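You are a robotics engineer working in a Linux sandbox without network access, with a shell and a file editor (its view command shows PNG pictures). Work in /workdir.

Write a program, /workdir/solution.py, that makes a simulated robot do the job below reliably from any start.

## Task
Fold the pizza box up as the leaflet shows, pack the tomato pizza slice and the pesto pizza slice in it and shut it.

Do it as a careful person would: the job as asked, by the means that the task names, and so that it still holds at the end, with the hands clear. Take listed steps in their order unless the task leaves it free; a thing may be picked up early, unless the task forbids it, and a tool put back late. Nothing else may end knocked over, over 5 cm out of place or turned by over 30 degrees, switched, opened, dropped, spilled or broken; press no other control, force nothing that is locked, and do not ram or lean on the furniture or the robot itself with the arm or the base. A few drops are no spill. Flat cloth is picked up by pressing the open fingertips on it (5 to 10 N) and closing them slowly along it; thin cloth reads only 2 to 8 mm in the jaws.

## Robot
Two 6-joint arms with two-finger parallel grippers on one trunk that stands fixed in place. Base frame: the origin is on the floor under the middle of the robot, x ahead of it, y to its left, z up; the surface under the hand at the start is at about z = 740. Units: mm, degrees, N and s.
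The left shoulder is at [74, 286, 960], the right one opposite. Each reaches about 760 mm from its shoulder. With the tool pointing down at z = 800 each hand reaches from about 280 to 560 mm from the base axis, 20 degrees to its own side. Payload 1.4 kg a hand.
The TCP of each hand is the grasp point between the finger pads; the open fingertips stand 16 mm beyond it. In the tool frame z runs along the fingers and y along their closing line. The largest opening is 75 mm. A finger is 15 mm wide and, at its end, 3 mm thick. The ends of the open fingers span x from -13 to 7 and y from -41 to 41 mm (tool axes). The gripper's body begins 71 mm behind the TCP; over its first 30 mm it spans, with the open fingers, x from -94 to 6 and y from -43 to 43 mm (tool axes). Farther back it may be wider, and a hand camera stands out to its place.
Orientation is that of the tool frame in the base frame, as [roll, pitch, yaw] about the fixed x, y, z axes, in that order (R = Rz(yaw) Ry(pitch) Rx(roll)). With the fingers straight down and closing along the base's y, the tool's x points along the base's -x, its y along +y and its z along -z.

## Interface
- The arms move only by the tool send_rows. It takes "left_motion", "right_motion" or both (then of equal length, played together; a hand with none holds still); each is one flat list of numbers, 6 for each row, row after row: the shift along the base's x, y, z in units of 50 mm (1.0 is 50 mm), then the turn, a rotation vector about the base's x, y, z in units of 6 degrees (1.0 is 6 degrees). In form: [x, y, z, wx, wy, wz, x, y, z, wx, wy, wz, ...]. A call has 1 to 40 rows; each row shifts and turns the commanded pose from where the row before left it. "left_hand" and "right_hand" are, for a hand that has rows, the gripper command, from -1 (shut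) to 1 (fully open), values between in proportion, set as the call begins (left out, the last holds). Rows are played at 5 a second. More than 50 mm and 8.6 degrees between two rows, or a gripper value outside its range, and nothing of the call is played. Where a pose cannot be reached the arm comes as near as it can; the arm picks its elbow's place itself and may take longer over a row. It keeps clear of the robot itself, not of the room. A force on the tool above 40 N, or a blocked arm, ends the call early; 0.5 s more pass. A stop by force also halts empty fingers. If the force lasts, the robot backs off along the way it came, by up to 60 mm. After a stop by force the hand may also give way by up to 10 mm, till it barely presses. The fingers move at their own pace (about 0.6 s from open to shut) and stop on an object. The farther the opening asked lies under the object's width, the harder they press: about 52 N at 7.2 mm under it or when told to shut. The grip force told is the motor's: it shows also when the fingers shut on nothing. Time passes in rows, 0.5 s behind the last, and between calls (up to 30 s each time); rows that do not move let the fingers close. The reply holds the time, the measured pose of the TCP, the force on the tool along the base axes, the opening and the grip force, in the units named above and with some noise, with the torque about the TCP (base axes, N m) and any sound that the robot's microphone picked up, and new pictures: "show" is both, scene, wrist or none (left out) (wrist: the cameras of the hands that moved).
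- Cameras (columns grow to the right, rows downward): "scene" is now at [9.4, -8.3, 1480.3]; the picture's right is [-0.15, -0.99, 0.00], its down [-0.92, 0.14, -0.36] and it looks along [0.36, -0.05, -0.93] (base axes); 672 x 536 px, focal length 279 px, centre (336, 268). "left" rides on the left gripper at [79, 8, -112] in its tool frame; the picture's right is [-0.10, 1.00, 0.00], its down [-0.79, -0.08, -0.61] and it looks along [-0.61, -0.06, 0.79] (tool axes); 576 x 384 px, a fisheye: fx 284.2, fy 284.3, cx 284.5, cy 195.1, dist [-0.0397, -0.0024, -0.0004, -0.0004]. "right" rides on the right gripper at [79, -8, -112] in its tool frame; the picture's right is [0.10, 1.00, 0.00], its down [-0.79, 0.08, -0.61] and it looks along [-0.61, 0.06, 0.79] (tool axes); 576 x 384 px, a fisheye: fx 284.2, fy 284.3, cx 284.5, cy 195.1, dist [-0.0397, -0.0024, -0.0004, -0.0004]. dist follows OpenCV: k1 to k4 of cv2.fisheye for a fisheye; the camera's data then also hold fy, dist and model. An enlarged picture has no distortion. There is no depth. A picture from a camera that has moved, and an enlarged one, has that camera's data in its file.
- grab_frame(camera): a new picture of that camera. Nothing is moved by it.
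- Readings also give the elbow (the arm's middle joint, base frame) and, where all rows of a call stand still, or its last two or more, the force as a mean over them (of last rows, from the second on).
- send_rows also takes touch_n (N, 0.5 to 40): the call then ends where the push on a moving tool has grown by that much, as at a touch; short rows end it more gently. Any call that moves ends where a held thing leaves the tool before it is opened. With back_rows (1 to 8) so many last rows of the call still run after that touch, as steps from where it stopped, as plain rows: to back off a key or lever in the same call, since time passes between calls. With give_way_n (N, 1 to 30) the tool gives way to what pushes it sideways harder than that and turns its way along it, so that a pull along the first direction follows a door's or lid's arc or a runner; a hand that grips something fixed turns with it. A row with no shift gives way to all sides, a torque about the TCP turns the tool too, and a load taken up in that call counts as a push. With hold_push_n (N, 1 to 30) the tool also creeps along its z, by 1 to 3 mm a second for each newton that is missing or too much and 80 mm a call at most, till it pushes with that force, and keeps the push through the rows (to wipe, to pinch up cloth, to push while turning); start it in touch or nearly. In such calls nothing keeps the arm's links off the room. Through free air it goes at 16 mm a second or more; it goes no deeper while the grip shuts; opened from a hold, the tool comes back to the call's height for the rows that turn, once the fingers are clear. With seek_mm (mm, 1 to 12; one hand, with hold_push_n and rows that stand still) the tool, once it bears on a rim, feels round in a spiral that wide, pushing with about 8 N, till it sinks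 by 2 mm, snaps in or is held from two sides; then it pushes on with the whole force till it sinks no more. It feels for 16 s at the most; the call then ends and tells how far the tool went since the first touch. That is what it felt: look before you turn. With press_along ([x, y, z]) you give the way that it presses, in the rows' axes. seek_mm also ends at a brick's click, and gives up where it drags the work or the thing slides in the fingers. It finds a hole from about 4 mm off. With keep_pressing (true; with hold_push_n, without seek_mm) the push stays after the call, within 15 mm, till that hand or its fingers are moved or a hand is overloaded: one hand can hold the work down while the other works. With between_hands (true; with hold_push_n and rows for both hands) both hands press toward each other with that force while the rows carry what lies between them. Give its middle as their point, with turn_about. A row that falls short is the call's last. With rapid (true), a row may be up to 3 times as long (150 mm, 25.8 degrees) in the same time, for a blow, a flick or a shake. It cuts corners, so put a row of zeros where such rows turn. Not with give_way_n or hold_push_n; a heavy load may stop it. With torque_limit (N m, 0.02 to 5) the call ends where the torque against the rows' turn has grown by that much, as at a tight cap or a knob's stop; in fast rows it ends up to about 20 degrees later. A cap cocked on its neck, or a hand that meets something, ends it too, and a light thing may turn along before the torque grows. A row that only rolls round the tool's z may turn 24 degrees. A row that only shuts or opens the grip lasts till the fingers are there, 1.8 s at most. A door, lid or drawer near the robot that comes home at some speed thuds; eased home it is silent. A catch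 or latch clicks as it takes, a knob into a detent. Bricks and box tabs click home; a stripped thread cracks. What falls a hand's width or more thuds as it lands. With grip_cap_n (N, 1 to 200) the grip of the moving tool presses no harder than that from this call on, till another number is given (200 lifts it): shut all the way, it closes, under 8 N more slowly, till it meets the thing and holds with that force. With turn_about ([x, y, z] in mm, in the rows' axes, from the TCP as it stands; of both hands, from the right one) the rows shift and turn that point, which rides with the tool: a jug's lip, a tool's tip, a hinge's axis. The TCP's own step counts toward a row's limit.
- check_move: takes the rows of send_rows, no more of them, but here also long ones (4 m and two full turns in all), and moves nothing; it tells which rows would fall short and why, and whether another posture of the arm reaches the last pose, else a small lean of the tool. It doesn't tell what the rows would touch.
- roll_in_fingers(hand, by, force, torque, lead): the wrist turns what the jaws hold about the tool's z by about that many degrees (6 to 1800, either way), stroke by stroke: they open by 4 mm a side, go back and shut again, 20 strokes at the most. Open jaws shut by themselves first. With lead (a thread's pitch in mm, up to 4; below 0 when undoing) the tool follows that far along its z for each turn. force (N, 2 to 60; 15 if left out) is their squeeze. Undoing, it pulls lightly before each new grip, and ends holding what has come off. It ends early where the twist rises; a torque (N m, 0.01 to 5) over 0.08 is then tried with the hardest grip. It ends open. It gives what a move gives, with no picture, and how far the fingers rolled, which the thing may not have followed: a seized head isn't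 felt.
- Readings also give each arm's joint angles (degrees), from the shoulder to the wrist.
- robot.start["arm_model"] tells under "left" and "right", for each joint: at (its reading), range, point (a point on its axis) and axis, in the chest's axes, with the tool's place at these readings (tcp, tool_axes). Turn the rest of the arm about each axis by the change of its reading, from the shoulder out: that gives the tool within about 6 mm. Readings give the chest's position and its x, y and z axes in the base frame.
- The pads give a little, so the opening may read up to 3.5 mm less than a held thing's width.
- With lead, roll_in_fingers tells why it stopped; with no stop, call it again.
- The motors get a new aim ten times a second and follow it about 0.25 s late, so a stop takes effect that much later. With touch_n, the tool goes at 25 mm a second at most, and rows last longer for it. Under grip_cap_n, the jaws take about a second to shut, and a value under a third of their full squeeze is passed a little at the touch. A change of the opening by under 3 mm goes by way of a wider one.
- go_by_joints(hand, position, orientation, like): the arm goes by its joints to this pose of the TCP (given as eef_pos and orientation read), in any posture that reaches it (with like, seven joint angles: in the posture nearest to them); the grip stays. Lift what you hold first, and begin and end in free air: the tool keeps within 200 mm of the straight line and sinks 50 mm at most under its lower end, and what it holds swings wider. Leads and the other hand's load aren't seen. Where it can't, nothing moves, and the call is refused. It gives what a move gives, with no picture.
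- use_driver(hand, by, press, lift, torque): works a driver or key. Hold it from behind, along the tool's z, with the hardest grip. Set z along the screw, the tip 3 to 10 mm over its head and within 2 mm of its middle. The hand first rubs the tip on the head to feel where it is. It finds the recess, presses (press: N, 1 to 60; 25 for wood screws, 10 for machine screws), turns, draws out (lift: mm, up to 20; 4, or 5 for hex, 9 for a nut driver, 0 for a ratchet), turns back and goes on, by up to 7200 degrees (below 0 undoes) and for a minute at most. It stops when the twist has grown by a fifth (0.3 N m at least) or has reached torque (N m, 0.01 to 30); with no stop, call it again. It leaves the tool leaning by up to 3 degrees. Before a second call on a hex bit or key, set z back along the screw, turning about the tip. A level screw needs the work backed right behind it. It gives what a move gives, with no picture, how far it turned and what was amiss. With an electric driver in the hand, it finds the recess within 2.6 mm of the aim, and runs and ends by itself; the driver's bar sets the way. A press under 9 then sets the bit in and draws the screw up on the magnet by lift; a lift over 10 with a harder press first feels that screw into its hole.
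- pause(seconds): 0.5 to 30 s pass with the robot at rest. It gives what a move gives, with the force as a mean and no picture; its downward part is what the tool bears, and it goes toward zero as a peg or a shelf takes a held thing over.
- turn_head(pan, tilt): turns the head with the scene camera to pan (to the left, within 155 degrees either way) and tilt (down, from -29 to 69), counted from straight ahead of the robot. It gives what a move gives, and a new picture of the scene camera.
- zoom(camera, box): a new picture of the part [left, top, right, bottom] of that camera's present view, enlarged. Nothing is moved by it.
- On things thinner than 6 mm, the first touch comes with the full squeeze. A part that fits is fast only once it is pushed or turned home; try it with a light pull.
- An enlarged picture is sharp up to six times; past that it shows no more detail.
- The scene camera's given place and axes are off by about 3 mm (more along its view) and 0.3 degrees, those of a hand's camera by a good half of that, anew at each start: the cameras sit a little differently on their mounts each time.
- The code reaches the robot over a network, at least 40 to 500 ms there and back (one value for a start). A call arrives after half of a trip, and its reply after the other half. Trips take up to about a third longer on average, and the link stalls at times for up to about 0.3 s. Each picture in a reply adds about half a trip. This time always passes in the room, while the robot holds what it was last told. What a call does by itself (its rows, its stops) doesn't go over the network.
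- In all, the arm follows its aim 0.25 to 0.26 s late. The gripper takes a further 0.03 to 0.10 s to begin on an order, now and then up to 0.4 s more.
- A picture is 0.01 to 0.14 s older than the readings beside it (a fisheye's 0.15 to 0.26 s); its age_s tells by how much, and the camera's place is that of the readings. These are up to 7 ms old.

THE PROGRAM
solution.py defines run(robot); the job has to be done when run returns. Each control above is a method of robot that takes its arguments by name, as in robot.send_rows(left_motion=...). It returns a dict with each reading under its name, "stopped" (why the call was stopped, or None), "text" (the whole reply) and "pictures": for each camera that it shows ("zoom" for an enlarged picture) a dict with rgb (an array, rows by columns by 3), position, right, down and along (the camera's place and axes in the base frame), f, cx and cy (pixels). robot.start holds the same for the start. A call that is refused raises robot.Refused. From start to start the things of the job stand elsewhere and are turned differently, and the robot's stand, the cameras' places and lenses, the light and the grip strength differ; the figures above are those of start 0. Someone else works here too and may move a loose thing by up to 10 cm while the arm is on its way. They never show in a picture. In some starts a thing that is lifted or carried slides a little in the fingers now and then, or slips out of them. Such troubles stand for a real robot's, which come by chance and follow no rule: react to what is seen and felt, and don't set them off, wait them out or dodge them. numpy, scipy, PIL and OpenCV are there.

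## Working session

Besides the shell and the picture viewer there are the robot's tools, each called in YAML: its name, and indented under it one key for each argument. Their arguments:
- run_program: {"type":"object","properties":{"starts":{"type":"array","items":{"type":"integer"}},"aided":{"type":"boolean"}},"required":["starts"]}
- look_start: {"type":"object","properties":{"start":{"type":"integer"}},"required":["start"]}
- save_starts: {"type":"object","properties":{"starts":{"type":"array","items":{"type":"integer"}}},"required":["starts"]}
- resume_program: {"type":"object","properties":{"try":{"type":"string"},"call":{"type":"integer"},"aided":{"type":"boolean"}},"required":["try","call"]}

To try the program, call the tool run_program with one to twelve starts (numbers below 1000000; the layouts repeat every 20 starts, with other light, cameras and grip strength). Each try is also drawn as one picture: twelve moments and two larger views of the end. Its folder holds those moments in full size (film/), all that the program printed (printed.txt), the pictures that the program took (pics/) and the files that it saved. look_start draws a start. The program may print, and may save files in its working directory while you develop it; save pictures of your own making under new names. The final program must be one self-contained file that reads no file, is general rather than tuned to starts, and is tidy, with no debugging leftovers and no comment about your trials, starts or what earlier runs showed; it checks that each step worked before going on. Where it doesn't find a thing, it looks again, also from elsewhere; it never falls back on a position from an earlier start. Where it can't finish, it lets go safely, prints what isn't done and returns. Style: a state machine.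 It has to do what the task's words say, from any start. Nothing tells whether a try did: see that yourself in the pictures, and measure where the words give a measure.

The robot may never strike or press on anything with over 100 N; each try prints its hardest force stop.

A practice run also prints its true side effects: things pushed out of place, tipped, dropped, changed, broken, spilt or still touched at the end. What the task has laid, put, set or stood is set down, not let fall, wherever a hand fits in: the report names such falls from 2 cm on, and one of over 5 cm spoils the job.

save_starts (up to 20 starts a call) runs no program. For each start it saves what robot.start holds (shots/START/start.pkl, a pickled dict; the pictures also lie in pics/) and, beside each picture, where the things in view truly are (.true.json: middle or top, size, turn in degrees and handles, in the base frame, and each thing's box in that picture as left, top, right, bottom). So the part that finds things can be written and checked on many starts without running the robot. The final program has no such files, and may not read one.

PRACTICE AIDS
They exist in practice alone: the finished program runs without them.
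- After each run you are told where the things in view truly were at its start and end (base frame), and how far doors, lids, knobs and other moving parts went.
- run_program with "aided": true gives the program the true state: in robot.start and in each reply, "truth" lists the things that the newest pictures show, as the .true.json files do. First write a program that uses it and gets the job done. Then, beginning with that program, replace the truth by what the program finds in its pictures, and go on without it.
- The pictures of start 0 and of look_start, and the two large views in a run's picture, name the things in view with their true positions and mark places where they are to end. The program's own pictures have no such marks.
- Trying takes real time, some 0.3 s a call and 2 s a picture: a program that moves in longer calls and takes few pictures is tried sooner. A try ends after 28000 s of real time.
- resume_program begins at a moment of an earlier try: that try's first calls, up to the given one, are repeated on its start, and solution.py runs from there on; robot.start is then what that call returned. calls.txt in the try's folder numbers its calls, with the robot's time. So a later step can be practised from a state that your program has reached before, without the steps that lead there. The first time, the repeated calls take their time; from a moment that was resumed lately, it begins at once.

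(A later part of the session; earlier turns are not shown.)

```bash
cd /workdir; ls; ls src dev; wc -l src/*; cat dev/extra.py
```

```text
FR
L
S
ST
V
b.sh
dev
dev_v1
geo.py
m.png
mk.py
mont.py
pics
rect.py
runs
shots
solution.py
src
src_v1
src_v10
src_v2
src_v3
src_v4
src_v5
src_v6
src_v7
src_v8
src_v9
start0
t
dev:
dbg.py
e1.py
e2.py
e3.py
e4.py
extra.py
lib0.py
map.py
model.py
off.py
r1.py
sl.py
t1.py
t2.py
t3.py
t4.py
t5.py
t6.py
t7.py
t8.py
t9.py
tf.py
trace.py
track0.py
w1.py
w2.py
x1.py
y1.py
y2.py
y3.py
z1.py
z2.py
z3.py
z4.py
z5.py
z6.py
z7.py
z8.py
z9.py
zc.py
zlib.py
zs.py
zv.py

src:
a_geometry.py
b_blank.py
c_arm.py
d_sight.py
e_room.py
e_slices.py
f_motion.py
g_places.py
h_folds.py
i_lid.py
j_pack.py
k_job.py
  100 src/a_geometry.py
   97 src/b_blank.py
  193 src/c_arm.py
  391 src/d_sight.py
   60 src/e_room.py
   50 src/e_slices.py
  212 src/f_motion.py
  138 src/g_places.py
  352 src/h_folds.py
  126 src/i_lid.py
  178 src/j_pack.py
  126 src/k_job.py
 2023 total
_rf=Folder.tuck_front
def rf(s):
    LAST['once']=LAST.get('once',0)+1
    if LAST['once']==2: raise SystemExit
    return _rf(s)
Folder.tuck_front=rf
```

```bash
cd /workdir; cat src/h_folds.py
```

```text
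# --------------------------------------------------------------------------- folding

LENGTH = {'side': 36.5, 'wing': 29.0, 'flap': 28.6, 'top': 40.3}
STROKE_PRESS, STROKE_PULL, STROKE_ROLL = 22, 3.5, 24
SPARE, WALL_GRIP = 5, 7.8
EDGE_GRIPS, EDGE_SPOTS = (15, 20, 18, 22), (0, 12, -6)
ROLL_IN = [(95, 2, -35, 0), (72, 1, -35, 0), (70, 1, -35, 0), (64, 14, -35, 0), (56, 30, -35, 0), (44, 44, -35, 0),
           (28, 54, -35, 36), (12, 59, -35, 36), (-3, 60, -35, 36), (-14, 57, -30, 36), (-22, 51, -20, 36),
           (-26, 44, -10, 36), (-27, 35, 0, 36), (-26, 26, 0, 36), (-24, 18, 0, 36)]
CATCH = [(-21, 45, -35, 75), (-30, 54, -35, 75), (-39, 64, -35, 75), (-49, 71, -35, 75), (-58, 72, -35, 75),
         (-47, 64, -35, 62), (-38, 55, -35, 49), (-29, 47, -35, 36), (-24, 42, -27, 29), (-21, 36, -17, 24),
         (-20, 30, -8, 23), (-21, 24, 0, 24), (-24, 18, 0, 27)]
RISE = [(50, 9), (37, 9), (35, 20), (24, 25), (17, 30), (10, 35), (4, 38), (-1, 39)]
RIDGE = [(-2, 39, -48, vec(-7, 0, -5)), (-3, 39, -42, vec(-11, 0, -16)), (-4, 38, -32, vec(-5, 0, -24))]
TUCK = [(-60, 56, 38, 0), (-28, 52, 38, 0), (-26, 32, 38, 0), (-22, 23, 38, 0, vec(2, 0, -2)),
        (-15, 19, 38, 0, vec(8, 0, -3)), (-9, 17, 38, 0, vec(16, 0, -5))]
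MIDDLE = flat(0, 35, -90, HALF)
FRONT_GUESSES = [dict(front=front, top=top, inner=inner) for front, top, inner in (
    (90, 78, 100), (53, 43, 16), (52, 55, 64), (34, 80, 98), (25, 15, 5))]


class Grasp(namedtuple('Grasp', 'hand flip pitch')):
    """Hand poses with the jaws across a crease.

    In a crease's frame the origin is on the hinge, +x points to the panel that is folded and
    +z up. A positive roll leans the hand the way the panel folds.
    """

    def axes(self, roll):
        return turn(-Y, roll) @ turn(X, self.pitch) @ down(-90 * self.flip)

    def at(self, x, z, roll, width, push=None):
        """The inner fingertip at a point."""
        heel = 6 * abs(sin(self.pitch))
        return Pose(self.axes(roll), vec(x + width / 2 * cos(roll), 0, z + heel + width / 2 * sin(roll)), push)

    def astride(self, x, width, roll, height=0.0, push=None, share=1.0):
        """The inner fingertip over the card, or pushing on it with a share of the push."""
        pose = self.at(x, HALF + height + 3 * sin(max(roll, 0)), roll, width, push)
        return pose._replace(at=-self.flip * Y * width / 2 * share)


def grasps(hands, *pitches):
    return [Grasp(hand, flip, pitch) for pitch in (0, *pitches) for hand in hands for flip in (1, -1)]


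def outer_face(radius, angle):
    """A point on the underside of a folded panel, from the top of the card at its hinge."""
    return vec(radius * cos(angle) + HALF * sin(angle), radius * sin(angle) - HALF * cos(angle) - HALF)


def stance(length, angle):
    """The inner fingertip's place and the roll at which open jaws just span a panel's edge."""
    edge = outer_face(length, angle)
    depth = min(20, edge[1] + 3)
    inner = max(-50, edge[0] - math.sqrt(70 ** 2 + depth ** 2 - edge[1] ** 2))
    way = edge - (inner, 0)
    roll = bearing(*way) - math.degrees(math.asin(depth / np.linalg.norm(way)))
    return inner, roll - 0.5 if angle < 15 else max(roll, 0)


def over_front(yaw, lean, z, press=None):
    return Pose(down(yaw, lean), vec(0, -81, z), None if press is None else -Z * press)


def on_ridge(yaw, x, z, lean=-48, push=None):
    """The broad end of the shut fingers at a point about the front crease."""
    return Pose(turn(Z, 90) @ down(yaw, lean), vec(x, 0, z), push)


def pressing_role(hands, leans):
    return {(hand, yaw, lean): [over_front(yaw, lean, 40, 18), over_front(yaw, lean, 65)]
            for lean in leans for hand in hands for yaw in (90, -90)}


class Folder(Planner):
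    """Makes the folds."""

    def __init__(self, robot):
        super().__init__(robot)
        self.firmness, self.sweeps = 1, 0

    def crease(self, name, along=0):
        """A crease's frame in the box frame."""
        panel = PANELS[name]
        axes = np.array([np.cross(Z, panel.axis), -panel.axis, Z]).T
        return self.belief.panel(panel.parent) * Frame(axes, panel.hinge - panel.axis * along)

    def tilt(self, name):
        """How far a panel's free edge has come up."""
        return self.belief.angle(name) + (name == 'top') * 0.83 * self.belief.angle('inner')

    def fold(self, name, wanted, least, goal=None, hold=0):
        """Strokes a panel until it stays up; card springs back, so it is bent on to a goal."""
        count, self.firmness = 0, 1
        while name not in self.belief.finished and self.tilt(name) < least - np.clip(count - 6, 0, 5):
            if count == 14:
                raise Trouble('the %s does not stay up' % name)
            angle = self.tilt(name)
            bent = self.stroke(name, goal, hold, count * (angle < 10))
            if bent and angle > wanted - 25:
                goal = min(170, goal + 6)
            elif bent and self.tilt(name) < min(angle + 8, 55):
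                self.belief.expect(name, 0, 12)
            count += 1
        if goal and name not in self.belief.finished:
            self.belief.finish(name, min(self.tilt(name), wanted))

    def stance(self, name):
        return stance(LENGTH[name.strip('+-')], self.tilt(name))

    def stroke_role(self, name, along=0):
        inner, roll = self.stance(name)
        push, crease = vec(-STROKE_PULL, 0, -STROKE_PRESS), self.crease(name, along)
        return {g: [placed(crease, pose) for pose in (
            g.astride(inner, 40, STROKE_ROLL, 0, push, 1.4), g.astride(inner, OPEN, roll, 0, push),
            g.astride(inner + SPARE, OPEN, roll, 8), g.astride(inner + SPARE, OPEN, roll, 45))]
            for g in grasps(HANDS, -10, 10)}

    def stroke(self, name, goal, hold, attempt):
        """One finger holds the card down inside the crease, the other draws the panel's edge up."""
        along, grip = EDGE_SPOTS[attempt % 3], EDGE_GRIPS[attempt % 4]

        def hover(height):
            inner, roll = self.stance(name)
            return placed(self.crease(name, along), grasp.astride(inner + SPARE, OPEN, roll, height))

        role = self.stroke_role(name, along)
        if 'wing' in name and self.tilt(name) < 10 and attempt % 5 < 4:
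            upright = {grasp: poses for grasp, poses in role.items() if not grasp.pitch}
            role = upright if self.best_spot([upright])[0] >= FAIR else role
        grasp = self.arrange(role)
        hand = grasp.hand
        self.approach(hand, hover(45), OPEN)
        self.look(hand, self.do(hand, self.belief.box, hover(8), step=12, still=2, show='wrist'))
        angle, arm = self.tilt(name), self.arms[hand]
        try:
            over = bent = self.draw_up(name, grasp, self.belief.box * self.crease(name, along), goal, hold, grip)
            self.firmness = min(1, self.firmness + 0.04)
        except Trouble:
            bent, over = False, goal and angle > 20 and arm.width < 42
            self.firmness = max(0.7, self.firmness - 0.1)
            self.do(hand, HOME, self.feasible(hand, self.here(hand)), width=arm.width + 15, cap=200)
        self.lift_off(hand, 14)
        self.belief.loosen(PLACE, [14, 14, 3, 0])
        children = [child for child in CREASES if PANELS[child].parent == name]
        self.belief.unsettle(children, 16 if over and goal > 140 else 8)
        if name == 'top':
            self.belief.unsettle([name], 5)
        else:
            self.belief.expect(name, max(angle, 0.6 * (goal - 15)) if over else angle + 12, 19)
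        self.look(hand, self.rise(hand, width=OPEN))
        if goal and self.tilt(name) > 84:
            self.belief.loosen(PLACE, [8, 8, 2, 0])
            self.belief.unsettle([name], 6)
            self.belief.update(hand, self.overlook(hand, self.belief.box(50 * Y)))
        return bent

    def draw_up(self, name, grasp, site, goal, hold, grip):
        """The stroke itself. Returns whether it has bent the panel on to the goal."""
        hand, arm = grasp.hand, self.arms[grasp.hand]
        length, angle, (inner, roll) = LENGTH[name.strip('+-')], self.tilt(name), self.stance(name)
        low, first, trim = angle < 15, angle < 10 or not goal, np.zeros(3)

        def pressing(width, press, share, pull=STROKE_PULL):
            push = vec(-pull, 0, -STROKE_PRESS * self.firmness * press) + trim * press
            return grasp.astride(inner, width, roll, 0, push, share)

        way_down = [grasp.astride(inner + SPARE, OPEN, roll, 4)]
        inner += SPARE * (angle < 10 and name != 'top')
        way_down += [grasp.astride(inner, OPEN, roll, height) for height in (3, -1)]
        self.do(hand, site, *way_down, pressing(OPEN, 0.7, 0.6 if low else 1, 0), step=5)
        self.do(hand, site, pressing(71, 0.8, 0.7 if low else 1, STROKE_PULL / 2), width=58, cap=5, still=2, step=5)
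        if angle < 4:
            inner = max(inner, (site.inverse() * self.belief.tool(hand))(-grasp.flip * Y * arm.width / 2)[0])
        pose = pressing(arm.width, 0.9, 0.85 if low else 1)
        self.do(hand, site, pose, step=6)
        trim = np.clip((pose.push - site.R.T @ arm.pushing()) * (1, 0, 1), -4, 4)
        end = outer_face(0.78 * length, goal or 0) - (inner, 0)
        if goal and angle > 55:
            roll = max(roll, min(STROKE_ROLL, bearing(-inner, 0.62 * length)))
            self.do(hand, site, pressing(arm.width, 1, 1.2), angle=3, step=8)
        self.do(hand, site, pressing(arm.width, 1, 0.9 if low else 1), still=2, step=5,
                width=length + 4 if first else np.linalg.norm(end), cap=15 if angle < 10 else 13.5)
        if goal and angle < 4 and grip > 15:
            rolls = roll + 4, roll + 4, roll + 6.5, roll + 9, roll + 13, 19
            caps = 15, grip, grip + 1, grip + 3, grip + 2, 15
        else:
            rolls = (9, 19) if first else (max(roll, 14), STROKE_ROLL)
            caps = (15, 15) if angle < 10 else (11, 8.5)
        for roll, cap in zip(rolls, caps):
            self.do(hand, site, pressing(arm.width - 1, 1, 1.4), cap=cap, angle=3, step=8)
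            if first and arm.squeeze < 3:
                break
        closed = max(np.linalg.norm(end), -inner) + 4
        if not first and closed <= arm.width < closed + 12:
            self.do(hand, site, pressing(arm.width - 6, 1, 1.4), cap=12, angle=3, step=8, still=1)
        bent = not first and angle > 16 and arm.width < closed
        if bent:
            self.do(hand, site, pressing(arm.width - 2, 1, 1.2), cap=22, angle=3, step=4, still=2)
            roll = min(STROKE_ROLL, bearing(*end))
            self.do(hand, site, pressing(np.linalg.norm(end), 0.8, 0.7, STROKE_PULL / 2), angle=3, step=4, still=1)
            self.pause(hold)
        width = min(OPEN, arm.width + 25)
        self.do(hand, site, pressing(width, 0.4, 1, 0), pressing(width, 0.2, 1, 0), width=width, cap=200, step=8)
        return bent

    def fold_ear(self, name):
        """Pinches an ear from above and turns it well past square about its upright crease."""
        side, end = (1 if name[-1] == '+' else -1), (1 if name.startswith('back') else -1)
        corner, goal = flat(81.5 * side, 83.2 * end, 90 * end), 150

        def at(yaw, angle, z=24, out=0, push=None):
            return placed(corner * flat(0, 0, angle * side * end), Pose(down(yaw), vec(31, -out * side * end, z), push))

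        angle = self.belief.angle(name)
        hand, yaw = self.arrange({(hand, yaw): [at(yaw, a) for a in np.linspace(goal, angle, 6)] + [at(yaw, angle, 60)]
                                  for hand in HANDS for yaw in (0, 180)}, slews=end > 0)
        self.belief.unsettle([name], 16)
        self.approach(hand, at(yaw, angle, 58), 48)
        box, angle, out = self.belief.box, self.belief.angle(name), 26 * cos(self.belief.angle('side' + name[-1]))
        self.do(hand, box, at(yaw, angle, 48, out), at(yaw, angle, 24, out), step=12)
        self.do(hand, box, at(yaw, angle), width=0, still=3)
        if self.arms[hand].width < 0.8:
            self.belief.expect(name, max(-42, angle - 50) if angle > -25 else 65, 16)
            raise Trouble('the %s is not in the fingers' % name)
        self.do(hand, box, *(at(yaw, a, push=-Z * 5) for a in np.linspace(angle, goal, 20)[1:]), angle=8.5)
        self.pause(15)
        self.do(hand, box, *(at(yaw, a, push=-Z * 2) for a in np.linspace(goal, 100, 7)[1:]), angle=8.5)
        self.do(hand, HOME, self.here(hand), width=24)
        self.belief.loosen(PLACE, [10, 10, 3, 0])
        self.belief.expect(name, 87, 16)
        self.look(hand, self.rise(hand))
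        if self.belief.angle(name) < 60:
            raise Trouble('the %s does not stay in' % name)
        self.belief.finish(name, 87)

    def holding_role(self, *more):
        """The left hand's ways to hold the box down by its floor; more gives its poses about the front crease."""
        return {g: [placed(MIDDLE, g.astride(0, 0, 20, 0, -Z * 20)), placed(MIDDLE, g.astride(0, 0, 20, 70))]
                + [placed(self.crease('front'), g.at(*point)) for point in more] for g in grasps(['left'], -10, 10)}

    def sweeping_role(self, points):
        return {g: [placed(self.crease('front'), g.at(*point)) for point in points]
                for g in grasps(['right'], -10, 10, -20, 20)}

    def hold_down(self, grasp):
        self.park('right')
        self.approach('left', placed(MIDDLE, grasp.astride(0, 0, 20, 70)), 0)
        self.press_down('left', self.belief.box * MIDDLE, grasp.astride(0, 0, 20), 20)

    def sweep(self, site, pose, **options):
        """Moves the right hand on against the card, with the push that it has so far."""
        push = site.R.T @ self.arms['right'].pushing() * (1, 0, 1)
        self.do('right', site, pose._replace(push=push * 14 / max(14, np.linalg.norm(push))),
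                step=6, angle=4, **options)

    def roll_front(self, way):
        """Sweeps the front wall up, rolls its top over the ears and squeezes the inner wall in."""
        crease = self.crease('front')
        holder, grasp, presser = self.arrange(
            self.holding_role(), self.sweeping_role([(-26, 1, 0, 28)] + way[::2]),
            pressing_role(['right'], (-10, -20)), leeway=30)
        self.hold_down(holder)
        self.approach('right', placed(crease, raised(grasp.at(*way[0]), 43)), way[0][3])
        site, self.sweeps = self.belief.box * crease, self.sweeps + 1
        self.do('right', site, grasp.at(*way[0]), grasp.at(*way[1]), step=8)
        for point in way[2:]:
            self.sweep(site, grasp.at(*point), width=point[3])
        self.pinch_front(grasp, site)
        self.do('right', HOME, self.here('right'), width=66, still=2)
        self.belief.loosen(PLACE, [4, 4, 1, 0])
        self.check_front('right')
        self.press_front(*presser)
        self.lift_off('left', 70)

    def tuck_front(self):
        """For a wall that is already curled: one hand bears on its ridge, the other pushes the inner wall home."""
        crease, rise = self.crease('front'), RISE[2 * (self.belief.angle('front') > 42):]
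        holder, (_, yaw) = self.arrange(
            self.holding_role(*TUCK),
            {('right', yaw): [placed(crease, on_ridge(yaw, *point)) for point in rise + RIDGE] for yaw in (90, -90)},
            leeway=30)
        self.hold_down(holder)
        self.approach('right', placed(crease, on_ridge(yaw, rise[0][0] + 10, 72)), 0)
        site = self.belief.box * crease
        self.do('right', site, on_ridge(yaw, rise[0][0] + 10, rise[0][1]), on_ridge(yaw, *rise[0]), step=8)
        for point in rise[1:]:
            self.sweep(site, on_ridge(yaw, *point))
        for point in RIDGE:
            self.do('right', site, on_ridge(yaw, *point), step=6, angle=3)
            if np.linalg.norm(self.here('right', site).t[::2] - point[:2]) > 14:
                raise Trouble('the fingers have slid off the front wall')
        self.lift_off('left', 14)
        for point in TUCK:
            self.do('left', site, holder.at(*point), step=6, angle=4)
        self.pause(2)
        self.do('left', site, holder.at(-55, 20, 38, 0), step=8)
        self.do('left', site, holder.at(-130, 60, 30, 0))
        self.do('right', site, on_ridge(yaw, -6, 38, -8, vec(-3, 0, -25)), step=4, angle=2, still=2)
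        self.do('right', site, on_ridge(yaw, -7, 41, -8, 0 * Z), step=8)
        self.belief.loosen(PLACE, [12, 12, 2, 0])
        self.finish_front('right')

    def pinch_front(self, grasp, site):
        """Sinks the jaws over the rolled wall and squeezes the tabs up to their slots, unless the wall jams."""
        hand, arm = grasp.hand, self.arms[grasp.hand]
        self.do(hand, site, grasp.at(-26, 15, 0, 28, -Z * 5), width=28, still=1, step=4)
        self.do(hand, site, grasp.at(-26, 1.5, 0, 28, -Z * 8), step=3)
        self.do(hand, site, grasp.at(-26, 5, 0, 28, 0 * Z), step=3)
        if self.here(hand, site).t[2] > 20 or arm.squeeze > 14:
            return
        self.do(hand, site, grasp.at(-8, 6, 0, 10, 0 * Z), width=0, still=4, step=3)
        if arm.width > 25:
            return
        self.do(hand, site, grasp.at(-8, 7, 0, 10, 0 * Z), width=WALL_GRIP, still=4)
        for width in (WALL_GRIP + 5, WALL_GRIP) if arm.squeeze > 18 else ():
            self.do(hand, site, grasp.at(-8, 7, 0, 10, 0 * Z), width=width, still=4)
        self.do(hand, site, grasp.at(-8, 1.5, 0, 10, -Z * 18), step=2, still=1)
        self.do(hand, site, grasp.at(-8, 1.5, 0, 10, -Z * 7), step=4)
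        self.do(hand, site, grasp.at(-10, 4, 0, 16, -Z), width=18, step=4, still=1)

    def check_front(self, hand):
        reply = self.rise(hand)
        self.belief.decide(hand, Picture(reply['pictures'][hand]), FRONT_GUESSES)
        self.look(hand, reply)
        if not self.front_in():
            raise Trouble('the front wall has not stayed rolled in')

    def front_in(self):
        return self.belief.angle('front') > 75 and self.belief.angle('top') + self.belief.angle('inner') > 150

    def press_front(self, hand, *way):
        """Presses on the front wall's top until its tabs click into the slots."""
        self.approach(hand, over_front(*way, 65), 66)
        box = self.belief.box
        self.do(hand, box, over_front(*way, 52), step=8)
        self.reach(box, tries=2, **{hand: [over_front(*way, 44)]})
        for press in (10, 18, 24):
            self.do(hand, box, over_front(*way, 40, press), step=3)
            if press > 10 and self.heard.count('click') > 1:
                break
        self.do(hand, box, over_front(*way, 41, 0), step=6)
        self.finish_front(hand)

    def finish_front(self, hand):
        if self.heard.count('click') < 2:
            self.check_front(hand)
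            raise Trouble('the tabs have not clicked home')
        self.lift_off(hand, 30)
        for name in ('front', 'top', 'inner', 'side-', 'side+'):
            self.belief.finish(name, 89)
```

```bash
cd /workdir; sh V 103_start61 390 450 front,top,inner | grep -v "let_go\|views\|press_down\|carry" | sed 's/ w0.[0-9] g[0-9]*//g' | head -40; cat src/f_motion.py
```

```text
390 rise l[-87 -29 149] w26.0 g0 F[0 0 2] W0 T(391,98,1,-20,0) front=52 inner=68 top=38
 LOOK left 113/120 d(-1,4,0) inner 55/68 top 49/38
391 shift_box l[-88 -30 98] w26.0 g0 F[0 1 0] W0 T(391,98,1,-20,0) front=52 inner=68 top=38
 ARRANGE ('left', -1, 0), ('right', 90)) at [389.9 101.9 -19.9] 17.6s
392 travel l[-2 35 70] F[-1 1 3] W1 T(391,98,1,-20,0) front=52 inner=68 top=38
 LOOK left 156/165 d(-2,5,-0) inner 51/68 top 53/38
395 travel l[-5 38 -3] F[0 1 -16] W18 r[-3 -132 73] F[0 0 -1] W0 T(391,98,0,-20,0) front=52 inner=68 top=38
 LOOK right 98/99 d(-2,3,-0) inner 53/68 top 49/38
396 tuck_front l[-5 38 -3] F[0 1 -16] W18 r[-3 -120 22] F[0 0 -1] W0 T(391,98,0,-20,0) front=52 inner=68 top=38
397 sweep l[-5 38 -3] F[0 1 -16] W18 r[-2 -116 22] F[0 0 -1] W0 T(391,98,0,-20,0) front=52 inner=68 top=38
398 sweep l[-5 38 -3] F[0 1 -16] W19 r[-4 -112 23] F[0 -2 1] W1 T(391,98,0,-20,0) front=52 inner=68 top=38
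399 sweep l[-5 38 -3] F[0 1 -16] W19 r[-4 -107 28] F[0 -2 3] W2 T(391,98,0,-20,0) front=58 inner=68 top=38
400 sweep l[-5 38 -3] F[0 1 -16] W19 r[-1 -99 35] F[0 -1 3] W2 T(391,98,0,-20,0) front=72 inner=68 top=38
401 sweep l[-5 38 -3] F[0 1 -16] W19 r[1 -89 42] F[0 1 1] W1 T(391,98,0,-20,0) front=84 inner=68 top=38
402 tuck_front l[-5 38 -3] F[0 1 -16] W18 r[0 -81 44] F[0 4 -3] W5 T(391,98,0,-20,0) front=91 inner=68 top=40
403 tuck_front l[-5 38 -3] F[0 1 -16] W18 r[-8 -81 38] F[0 8 -13] W14 T(391,98,0,-20,0) front=92 inner=68 top=45
404 tuck_front l[-5 38 -3] F[0 1 -16] W19 r[-6 -86 34] F[0 3 -22] W21 T(391,98,0,-20,0) front=92 inner=55 top=54
405 tuck_front l[-7 38 6] F[-1 2 5] W1 r[-6 -86 35] F[0 3 -22] W22 T(391,98,0,-20,0) front=92 inner=55 top=54
406 tuck_front l[-1 -29 55] F[-1 2 3] W0 r[-6 -86 35] F[0 3 -22] W21 T(391,99,0,-20,0) front=92 inner=55 top=55
407 tuck_front l[-2 -62 51] F[-1 2 2] W1 r[-6 -85 35] F[0 3 -22] W20 T(391,99,0,-20,0) front=91 inner=55 top=55
408 tuck_front l[-2 -64 35] F[-1 1 0] W2 r[-6 -85 35] F[0 3 -22] W23 T(391,99,0,-20,0) front=92 inner=61 top=54
409 tuck_front l[-2 -67 29] F[0 0 -2] W5 r[-6 -85 35] F[0 3 -22] W22 T(391,99,0,-20,0) front=91 inner=79 top=57
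410 tuck_front l[-3 -81 28] F[0 -7 -4] W9 r[-6 -87 35] F[0 4 -22] W24 T(391,99,1,-20,0) front=88 inner=93 top=60
411 tuck_front l[-3 -94 26] F[-1 -12 -5] W15 r[-7 -96 34] F[0 6 -25] W24 T(390,95,23,-20,15) front=89 inner=105 top=68
412 tuck_front l[-3 -94 26] F[-1 -12 -4] W15 r[-7 -96 34] F[0 6 -25] W26 T(390,95,23,-20,15) front=89 inner=105 top=71
413 tuck_front l[0 -37 18] F[-1 3 3] W1 r[-5 -87 36] F[0 4 -22] W21 T(391,98,1,-20,0) front=90 inner=106 top=70
414 tuck_front l[-2 40 57] F[-1 3 4] W2 r[-5 -87 36] F[0 4 -22] W20 T(391,98,1,-20,0) front=90 inner=106 top=70
415 tuck_front l[-1 40 58] F[-1 2 4] W0 r[-4 -83 35] F[1 2 -23] W23 T(391,98,0,-20,0) front=91 inner=106 top=69
416 tuck_front l[-1 40 58] F[-1 2 4] W1 r[-2 -84 43] F[0 0 1] W1 T(394,105,0,-20,0) front=59 inner=69 top=40
417 rise l[-1 40 58] F[-1 2 4] W0 r[-3 -84 104] F[0 0 2] W1 T(394,106,0,-20,0) front=53 inner=68 top=38
 LOOK right 148/169 d(-9,-4,-0) front 88/53 inner 100/68 top 78/38
422 travel r[2 -82 106] F[0 0 2] W1 T(394,106,0,-20,0) front=53 inner=68 top=38
423 travel T(394,106,0,-20,0)
 LOOK scene 251/284 d(-1,3,-0)
425 travel r[-44 -76 188] F[0 -1 1] W1 T(394,106,0,-20,0) front=53 inner=68 top=38
 LOOK right 206/221 d(-1,3,-0) inner 31/68 top 64/38
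426 travel T(394,106,0,-20,0)
427 travel l[-71 48 185] w14.0 g0 F[0 1 4] W0 T(394,106,0,-20,0) front=53 inner=68 top=38
 LOOK left 216/227 d(-1,3,-0) inner 43/68 top 54/38
# --------------------------------------------------------------------------- moving

PARKED = {'left': Pose(down(35), vec(230, 500, 960)), 'right': Pose(down(-35), vec(230, -500, 960))}
HEAD_VIEWS = ((0, 62), (-25, 60), (20, 62))
TABLE_HALVES = {'right': vec(440, -130, 0), 'left': vec(440, 130, 0)}


class Body:
    """Moves the hands through poses and keeps the belief up to date."""

    def __init__(self, robot):
        self.robot = robot
        self.arms = {hand: Arm(hand, robot.start) for hand in HANDS}
        pictures = {name: Picture(data) for name, data in robot.start['pictures'].items()}
        self.belief = Belief(self.arms, pictures)
        self.heard, self.caution, self.held = '', 0, None
        for hand, arm in self.arms.items():
            arm.lens_shift = find_lens_shift(pictures[hand], arm.reading, arm.width)

    @property
    def room(self):
        return self.belief.room

    def take(self, reply):
        for hand, arm in self.arms.items():
            before = arm.q
            arm.read(reply)
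            moved = np.abs(arm.q - before)
            drift = min(0.07, 0.02 * moved.max()) + 0.003 * moved
            self.belief.loosen(OFFSETS[hand], np.r_[drift * vec(1, 1, 1, 2, 2, 2), 0, 0, 0])
        self.heard += ' '.join(re.findall(r'heard:.*', reply['text']))
        return reply

    def pause(self, seconds):
        if seconds:
            self.take(self.robot.pause(seconds=seconds))

    def rows(self, hand, commands, step, angle):
        rows, last = [], self.arms[hand].command
        for goal in commands:
            count = max(1, math.ceil(np.linalg.norm(goal(-TIP) - last(-TIP)) / step),
                        math.ceil(np.linalg.norm(turn_vector(goal.R @ last.R.T)) / angle))
            rows += [between(last, goal, (i + 1) / count) for i in range(count)]
            last = goal
        return rows or [last]

    def send(self, plans, count, options):
        for hand, plan in plans.items():
            arm, rows = self.arms[hand], []
            for i in range(count):
                goal = plan[min(i, len(plan) - 1)]
                rows += [*(goal(-TIP) - arm.command(-TIP)) / 50, *turn_vector(goal.R @ arm.command.R.T) / 6]
                arm.command = goal
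                if i < len(plan) - 1:
                    arm.follow(arm.chain.inverse(goal)[0])
            options[hand + '_motion'] = [float(v) for v in rows]
        return self.take(self.robot.send_rows(**options))

    def move(self, step=20, angle=6, still=0, widths=None, cap=None, show=None, **ways):
        """Plays each hand's list of poses in the base frame; widths are set as the move begins."""
        plans = {hand: [self.arms[hand].command_for(pose, self.belief.chain(hand)) for pose in poses]
                 for hand, poses in ways.items()}
        options = {hand + '_hand': max(-1.0, min(1.0, float(2 * width / OPEN - 1)))
                   for hand, width in (widths or {}).items()}
        if cap:
            options['grip_cap_n'] = cap
        for _ in range(20):
            plans = {hand: self.rows(hand, plan, step + 0.01, angle + 0.01) for hand, plan in plans.items()}
            count = max(map(len, plans.values())) + still
            played, before = min(count, 40), {hand: self.arms[hand].command for hand in plans}
            reply = self.send(plans, played, dict(options, show=show) if show and played == count else options)
            options = {}
            if reply['stopped']:
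                for hand, arm in self.arms.items():
                    plans.setdefault(hand, [arm.command])
                    arm.command, arm.adrift = arm.reading, True
                if 'left the tool' not in reply['stopped']:
                    raise Trouble('the arm stopped: %s' % reply['stopped'])
                played, step = int(re.search(r'\d+', reply['stopped']).group()) - 1, max(step, min(20, 1.4 * step))
            elif 'out of reach' in reply['text']:
                reached = int(re.search(r'out of reach\D*(\d+)', reply['text']).group(1))
                for hand, plan in plans.items():
                    self.arms[hand].command, self.arms[hand].adrift = [before[hand], *plan][:reached][-1], True
                self.caution += 6 * ("robot's body" in reply['text'])
                raise Trouble('the arm fell short of a pose')
            elif played == count:
                return reply
            plans = {hand: plan[played:] or plan[-1:] for hand, plan in plans.items()}
        raise Trouble('a move keeps being stopped')

    def do(self, hand, site, *poses, width=None, **options):
        """Moves one hand through poses given in a site's frame."""
        return self.move(widths=None if width is None else {hand: width},
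                         **{hand: [placed(site, pose) for pose in poses]}, **options)

    def reach(self, site, tries=3, **ways):
        """Moves to poses, and then trims off what the joints' friction has left undone."""
        ways = {hand: [placed(site, pose._replace(push=0 * Z) if pose.push is None else pose) for pose in poses]
                for hand, poses in ways.items()}
        for attempt in range(tries):
            self.move(step=6, angle=3, **ways)
            ways = {hand: poses[-1:] for hand, poses in ways.items()}
            misses = {hand: np.linalg.norm(pose.t - self.belief.tool(hand).t) for hand, (pose,) in ways.items()}
            if max(misses.values()) < 1.5 or attempt == tries - 1:
                return
            for hand, (pose,) in ways.items():
                arm = self.arms[hand]
                miss = self.belief.chain(hand).inverse(pose)[0] - arm.links()
                arm.trim = arm.trim + np.clip(miss, -2, 2) * (misses[hand] > 1)

    def here(self, hand, site=HOME):
        return Pose(*(site.inverse() * self.belief.tool(hand)))

    def press_down(self, hand, site, pose, force):
        """Sets the fingertips down gently at a pose and presses there."""
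        self.do(hand, site, raised(pose, 9), step=12)
        self.do(hand, site, raised(pose, -2), pose._replace(push=-Z * force), step=5)

    def feasible(self, hand, pose):
        """The nearest pose within the joints' limits that keeps off the platform."""
        chain = self.belief.chain(hand)
        pose = chain.nearest(pose)
        command = self.arms[hand].chain.forward(chain.inverse(pose)[0])[0]
        return chain.nearest(Pose(pose.R, pose.t + X * max(0, self.caution - off_platform(command))))

    def lift_off(self, hand, height=55, **options):
        self.arms[hand].trim, here = np.zeros(6), self.here(hand)
        heights = [z for z in (4, 14, 28) if z < height] + [height]
        return self.do(hand, HOME, *(self.feasible(hand, raised(here, z)) for z in heights), **options)

    def route(self, hand, goal, floor):
        """Poses from here to a goal, by the joints, over a floor and clear of tall things."""
        chain = self.belief.chain(hand)

        def cleared(pose):
            pose = chain.nearest(raised(pose, max(0, floor - pose.t[2])))
            while self.room and pose.t[0] > 280 and self.room.hits(Frame(pose.R, pose.t)(HAND)):
                pose = chain.nearest(Pose(pose.R, pose.t - 10 * X + 2 * Z))
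            return self.feasible(hand, pose)

        ends = [cleared(self.belief.tool(hand)), cleared(goal)]
        first, last = (chain.inverse(p)[0] for p in ends)
        count = math.ceil(np.abs(last - first).max() / 8)
        way = [chain.forward(first + (last - first) * (i + 1) / count)[0] for i in range(count - 1)]
        return [pose for pose in [ends[0], *map(cleared, way), ends[1]] if chain.inverse(pose)[1] > 0] + [goal]

    def floor(self):
        """A height for the fingertips that clears the box."""
        return self.belief.box.t[2] + max(60, self.belief.edges()[:, 2].max() + 30)

    def anchor(self, hand):
        """Sets a hand's command anew, since a stop leaves it known only roughly."""
        arm = self.arms[hand]
        with suppress(self.robot.Refused):
            self.take(self.robot.go_by_joints(
                hand=hand, position=arm.command(-TIP).tolist(), like=np.insert(arm.q, 2, 0).tolist(),
                orientation=Rotation.from_matrix(arm.command.R).as_euler('xyz', degrees=True).tolist()))
            arm.adrift = False

    def travel(self, hand, goal, floor=None, **options):
        """Takes a hand through free air to a pose."""
        if self.arms[hand].adrift:
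            self.anchor(hand)
        return self.do(hand, HOME, *self.route(hand, goal, floor or self.floor()), step=40, angle=8, **options)

    def park(self, *hands):
        for hand in hands:
            if np.linalg.norm(self.here(hand).t - PARKED[hand].t) > 60:
                self.travel(hand, PARKED[hand], max(860, self.floor()))

    def views(self, zoom=False):
        """Pictures of the table from the head and then from each hand, for as long as they are wanted."""
        self.park(*HANDS)
        for pan, tilt in HEAD_VIEWS:
            picture = Picture(self.take(self.robot.turn_head(pan=pan, tilt=tilt))['pictures']['scene'])
            if zoom:
                box = np.r_[picture.centre - picture.size / 4, picture.centre + picture.size / 4]
                picture = Picture(self.robot.zoom(camera='scene', box=box.astype(int).tolist())['pictures']['zoom'])
            yield 'scene', picture
        for hand, middle in TABLE_HALVES.items():
            yield hand, self.overlook(hand, middle)
            self.park(hand)

    def overlook(self, hand, place):
        """A hand's picture of a place on the table, from high up."""
        shoulder = self.arms[hand].chain.points[0] * (1, 1, 0)
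        way = place * (1, 1, 0) - shoulder
        tip = shoulder + unit(way) * np.clip(np.linalg.norm(way) - 70, 280, 440) + 930 * Z
        pose = self.feasible(hand, Pose(down(bearing(*way[:2])), tip))
        return Picture(self.travel(hand, pose, max(900, self.floor()), still=2, show='wrist')['pictures'][hand])

    def look(self, hand, reply):
        """Takes in a hand's picture of the box; where that is unclear, an empty hand looks again from higher up."""
        start = self.here(hand)
        for attempt, share in enumerate([0.6] if self.held else [0.8, 0.76, 0.72]):
            reply = self.rise(hand) if attempt else reply
            if self.belief.update(hand, Picture(reply['pictures'][hand]), share):
                return self.do(hand, HOME, self.feasible(hand, start)) if attempt else None
        raise Trouble('the %s camera does not show the box as expected' % hand)

    def rise(self, hand, **options):
        """Lifts a hand to where its camera sees most of the box, and takes a picture."""
        height = max(50, self.belief.box.t[2] + 105 - self.here(hand).t[2])
        return self.lift_off(hand, height, still=2, show='wrist', **options)

    def approach(self, hand, pose, width, floor=None):
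        """Brings a hand to a pose in the box frame and looks whether the box is still there."""
        box = self.belief.box
        self.look(hand, self.travel(hand, placed(box, pose), floor, width=width, cap=200, still=2, show='wrist'))
        if apart(box, self.belief.box) > 45:
            raise Trouble('the box has been moved')
```

```bash
cd /workdir; cat src/k_job.py; cat src/c_arm.py
```

```text
# --------------------------------------------------------------------------- the job

SIDES = ('side-', 'side+')
EARS = ('back ear-', 'back ear+', 'front ear-', 'front ear+')
State = namedtuple('State', 'words creases')
STATES = {
    'side_walls': State('the side walls are not up', SIDES),
    'ears': State('the ears are not folded in', EARS),
    'front_wall': State('the front wall is not rolled in with its tabs home', ('front', 'top', 'inner')),
    'lid_edges': State('the wings and the flap of the lid are not folded', ('wing-', 'wing+', 'flap')),
    'back_wall': State('the back wall is not up', ('back', 'lid')),
    'packing': State('the slices are not both packed', ()),
    'shut': State('the lid is not shut', ('back', 'lid')),
}


class Job(Packer):
    """The state machine. Each state does one step, checks it and returns the next state."""

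    def run(self):
        self.pending, state, setbacks = 'side_walls', 'survey', Counter()
        while state != 'done':
            self.pending = state if state in STATES else self.pending
            try:
                state = getattr(self, state)()
            except (Trouble, self.robot.Refused) as trouble:
                print('%s: %s' % (state, trouble))
                setbacks[self.pending] += 1
                if state == 'give_up':
                    break
                state = 'recover' if setbacks[self.pending] <= 6 else 'give_up'

    def let_go(self):
        if self.held:
            self.set_down()
        for hand, arm in sorted(self.arms.items(), key=lambda item: -item[1].pushing()[2]):
            if self.here(hand).t[2] < self.floor() + 15:
                arm.trim = np.zeros(6)
                self.do(hand, HOME, self.feasible(hand, self.here(hand)), step=6)
                self.do(hand, HOME, width=arm.width + 14, cap=200, still=2)
                for height in (12, 48):
                    if arm.squeeze > 2:
                        self.do(hand, HOME, width=max(66, arm.width + 14), still=2)
                    self.lift_off(hand, height)

    def recover(self):
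        """Lets go and doubts what was done last."""
        self.let_go()
        if self.pending == 'ears' and self.belief.finished.isdisjoint(EARS):
            self.pending = 'side_walls'
        if self.pending in ('side_walls', 'lid_edges'):
            self.belief.finished -= set(STATES[self.pending].creases)
        self.belief.unsettle(STATES[self.pending].creases, 20)
        self.belief.loosen(PLACE, [15, 15, 5, 0])
        return 'survey'

    def give_up(self):
        names = list(STATES)
        print('Not done: %s.' % '; '.join(STATES[name].words for name in names[names.index(self.pending):]))
        self.let_go()
        return 'done'

    def survey(self):
        scene = None
        for name, picture in self.views():
            scene = picture if name == 'scene' else scene
            if self.room and self.belief.update(name, picture) or self.belief.find(name, picture, HANDY):
                self.belief.room = Room(self.belief, scene)
                return 'calibrate'
        raise Trouble('the box is not found')

    def calibrate(self):
        for hand in HANDS[::-1]:
            self.park(*set(HANDS) - {hand})
            self.belief.update(hand, self.overlook(hand, self.belief.box(50 * Y)))
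        return self.pending

    def side_walls(self):
        for name in sorted(SIDES, key=lambda side: -self.choose(self.belief.box, self.stroke_role(side))[0]):
            self.fold(name, wanted=95, least=86, goal=160, hold=20)
        return 'ears'

    def ears(self):
        for name in EARS:
            if name not in self.belief.finished:
                self.fold_ear(name)
        return 'front_wall'

    def front_wall(self):
        if self.belief.angle('front') < 10:
            self.fold('top', wanted=20, least=14)
        if self.front_in():
            self.press_front(*self.arrange(pressing_role(HANDS[::-1], (0, -10, 10))))
        elif self.sweeps > 1 and self.belief.angle('top') + self.belief.angle('inner') > 80:
            self.tuck_front()
        else:
            self.roll_front(ROLL_IN if self.belief.angle('front') < 35 else CATCH)
        return 'lid_edges'

    def lid_edges(self):
        for name in ('wing-', 'wing+'):
            self.fold(name, wanted=96, least=89, goal=162, hold=8)
        self.fold('flap', wanted=57, least=49, goal=105)
        return 'back_wall'

    def back_wall(self):
        self.raise_back()
        return 'packing'

    def packing(self):
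        self.find_slices()
        first, second = sorted(SLICES, key=lambda kind: kind not in self.boxed)
        for kind in (first, second, first):
            self.pack(kind)
        return 'shut'

    def shut(self):
        self.lower_lid()
        self.tuck_flap()
        self.check_lid()
        self.park(*HANDS)
        return 'done'


def run(robot):
    Job(robot).run()
# --------------------------------------------------------------------------- the arms

TIP = vec(0, 0, 16)
OPEN = 75.0
JOINTS = [0, 1, 3, 4, 5, 6]
STIFFNESS = vec(80, 80, 80, 10, 10, 10)
PLAY = vec(0.33, 0.15, 0.12, 0.1, 0.22, 0.5)
DRAG = vec(0.16, 0.35, 0.25, 0.15, 0.2, 0.2)
SAG = vec(0, 0.06, 0.25, 0.5, 0.5, 1.5)
MOST_GIVE = 130
USUAL = vec(0, 20, 95, 65, 90, 0)
ERRORS = vec(0.45, 0.7, 0.8, 3, 1.3, 2.6, 2.5, 2.5, 2.5)
HAND = np.array([(x, side * y, z) for side in (-1, 1) for x, y, z in (
    (0, 41, 0), (-25, 45, -25), (6, 43, -87), (-45, 43, -87), (-94, 43, -87), (-94, 43, -117),
    (95, 22, -112), (95, 22, -150), (0, 40, -182), (-85, 40, -182))], float)
FINGERS = HAND[:, 2] > -50
GRIPPER = (HAND[:, 2] > -120) & (HAND[:, 0] < 50)

Pose = namedtuple('Pose', 'R t push at', defaults=(None, vec(0, 0, 0)))
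Pose.__doc__ = """Tool axes, the middle between the fingertips, and a push made at a tool point."""


def placed(frame, pose):
    push = None if pose.push is None else frame.R @ pose.push
    return Pose(frame.R @ pose.R, frame(pose.t), push, pose.at)


def raised(pose, height):
    return Pose(pose.R, pose.t + Z * height)


def drawn_back(pose, distance):
    return Pose(pose.R, pose.t - pose.R @ Z * distance)


def off_platform(tool):
    """How far a hand keeps from the platform that carries the robot's trunk."""
    points = Frame(tool.R, tool.t)(HAND)
    return np.maximum(points[:, 0] - np.where(GRIPPER, 190, 165), points[:, 2] - np.where(GRIPPER, 905, 870)).min()


def down(yaw, lean=0):
    """Tool axes with the fingers down, closing along y at yaw 0, the wrist leaning toward +y."""
    return turn(-X, lean) @ turn(Z, yaw) @ np.diag([-1.0, 1, -1])


class Chain:
    """Kinematics of one arm, from the base frame to the middle between the fingertips."""

    def __init__(self, model, chest):
        self.zero = np.array(model['at'])[JOINTS]
        self.limits = np.array(model['range'])[JOINTS]
        self.axes = unit(np.array(model['axis'])[JOINTS]) @ chest.R.T
        self.points = chest(np.array(model['point'])[JOINTS])
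        u, _, v = np.linalg.svd(np.array(model['tool_axes']).T)
        self.tool = chest * Frame(u @ v, model['tcp'] + u @ v @ TIP)
        roll = self.axes[5]
        self.wrist = self.points[5] + roll * ((self.points[4] - self.points[5]) @ roll)
        self.wrist_in_tool = self.tool.inverse()(self.wrist)
        self.ahead = np.cross(self.axes[1], Z)
        self.upright = np.cross(self.axes[4], self.axes[1])

    def usual_errors(self):
        """Mean and covariance of the joints' zero errors and of a shift that offsets them in the usual posture."""
        tool, axes, points = self.forward(USUAL)
        spread = np.eye(9)
        spread[6:, :6] = -np.radians(np.cross(axes, tool(-TIP) - points)).T
        return np.r_[np.zeros(6), spread[6:, :6] @ self.sag(USUAL) - 1.5 * Z], spread * ERRORS ** 2 @ spread.T

    def corrected(self, errors):
        """The arm as it truly is, given its errors."""
        chain, shift = copy.copy(self), errors[6:]
        chain.zero, chain.points, chain.wrist = self.zero - errors[:6], self.points + shift, self.wrist + shift
        chain.tool = Frame(self.tool.R, self.tool.t + shift)
        return chain

    def forward(self, q):
        """The tool's frame, and each joint's axis and a point on it."""
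        frame, axes, points = HOME, [], []
        for axis, point, angle in zip(self.axes, self.points, q - self.zero):
            axes.append(frame.R @ axis)
            points.append(frame(point))
            frame = frame * swing(point, axis, angle)
        return frame * self.tool, np.array(axes), np.array(points)

    def inverse(self, pose):
        """Joint angles for a pose, and their least margin to a limit (below 0: out of reach)."""
        def planar(v):
            return complex(v @ self.ahead, v[2])

        def angle(c):
            return math.degrees(cmath.phase(c))

        origin, pitch_axis, roll_axis = self.points[0], self.axes[1], self.axes[5]
        wrist = pose.t + pose.R @ self.wrist_in_tool - origin
        pan = wrap(bearing(*self.ahead[:2]) - bearing(*wrist[:2]))
        back = turn(Z, pan)
        R = back @ pose.R @ self.tool.R.T
        spindle = R @ roll_axis
        sway = math.degrees(math.asin(roll_axis @ pitch_axis)
                            - math.asin(max(-1, min(1, spindle @ pitch_axis))))
        pitch = angle(planar(self.upright) / (planar(spindle) + 1e-9))
        rest = (turn(pitch_axis, pitch) @ turn(self.axes[4], sway)).T @ R @ self.axes[4]
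        roll = bearing(rest @ self.axes[4], rest @ np.cross(roll_axis, self.axes[4]))
        shoulder, elbow, fore, centre = (planar(p - origin) for p in (*self.points[1:4], self.wrist))
        goal = planar(back @ wrist) - (centre - fore) * cmath.rect(1, -math.radians(pitch)) - shoulder
        upper, lower = elbow - shoulder, fore - elbow
        bend = (abs(goal) ** 2 - abs(upper) ** 2 - abs(lower) ** 2) / (2 * abs(upper) * abs(lower))
        flex = math.degrees(math.acos(max(-1, min(0.95, bend)))) + angle(lower / upper)
        lift = angle((upper + lower * cmath.rect(1, -math.radians(flex))) / goal)
        middle = self.limits.mean(1)
        change = vec(-pan * self.axes[0, 2], lift, flex, pitch - lift - flex, sway, roll)
        q = middle + wrap(self.zero + change - middle)
        return q, min(self.margin(q), (0.96 - bend) * 60)

    def margin(self, q):
        return np.minimum(q - self.limits[:, 0], self.limits[:, 1] - q).min()

    def nearest(self, pose):
        """A pose turned as little as the joints' limits demand, and moved only if that is not enough."""
        for _ in range(8):
            q, margin = self.inverse(pose)
            if margin > 2:
                return pose
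            tool = self.forward(np.clip(q, *(self.limits + (5, -5)).T))[0]
            pose = Pose(tool.R, pose.t)
        return Pose(*tool)

    def give(self, q, pose):
        """How far the joints trail their command under a pose's push, and the tool with them."""
        tool, axes, points = self.forward(q)
        angles = np.degrees(np.cross(axes, tool(pose.at) - points) @ pose.push / 1000 / STIFFNESS)
        return angles, np.linalg.norm(self.forward(q + angles)[0](-TIP) - tool(-TIP))

    def sag(self, q):
        """How far the links hang below what the motors read."""
        tool, axes, points = self.forward(q)
        weights = (((points[1] + points[2]) / 2, 15, 1), ((points[2] + points[3]) / 2, 10, 2),
                   (points[4], 4, 3), (tool((-20, 0, -126)), 9, 5))
        load = sum(-np.cross(axes, centre - points)[:, 2] * weight * (np.arange(6) <= link)
                   for centre, weight, link in weights)
        return SAG * load / 1000


class Arm:
    """What is known of one arm: its readings, its last command and the slack in its joints."""

    def __init__(self, name, start):
        self.name = name
        self.chain = Chain(start['arm_model'][name], Frame(np.eye(3), vec(0, 0, start['chest position'][2])))
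        self.q = np.array(start[name + '_joint angles'])[JOINTS]
        self.slack = np.zeros(6)
        self.lead, self.trim, self.aimed = np.zeros(6), np.zeros(6), self.q
        self.lens_shift = np.zeros(3)
        self.read(start)
        self.command, self.adrift = self.reading, False

    def read(self, reply):
        R = Rotation.from_euler('xyz', reply[self.name + '_orientation'], degrees=True).as_matrix()
        self.reading = Frame(R, reply[self.name + '_eef_pos'] + R @ TIP)
        self.width = reply[self.name + '_grip_width']
        self.squeeze = reply[self.name + '_grasp_force']
        self.follow(self.chain.inverse(self.reading)[0])

    def follow(self, q):
        """The links trail the motors within the joints' play."""
        self.slack = np.clip(self.slack - (q - self.q), -PLAY, PLAY)
        self.q = q

    def links(self):
        return self.q + self.slack + self.chain.sag(self.q)

    def command_for(self, pose, true_chain):
        """The command that brings the true tool to a pose, through slack, drag and softness."""
        q, margin = true_chain.inverse(pose)
        if margin < 0:
            raise Trouble('a pose of the %s hand is out of reach' % self.name)
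        q = q - self.chain.sag(q) + self.trim
        if pose.push is None:
            extra = self.lead = np.clip(self.lead + 4 * (q - self.aimed), -PLAY - DRAG, PLAY + DRAG)
        else:
            extra, distance = true_chain.give(q, pose)
            extra, self.lead = extra * min(1, MOST_GIVE / (distance + 1e-9)), np.zeros(6)
        self.aimed = q
        return self.chain.forward(np.clip(q + extra, *(self.chain.limits + (1, -1)).T))[0]

    def pushing(self):
        """The force that the fingertips exert, from how far the joints trail their command."""
        tool, axes, points = self.chain.forward(self.q)
        weight = 1 / (DRAG * STIFFNESS)
        levers = np.cross(axes, tool.t - points) / 1000
        torques = np.radians(self.chain.inverse(self.command)[0] - self.q) * STIFFNESS
        return np.linalg.lstsq(levers * weight[:, None], torques * weight, rcond=None)[0]
```

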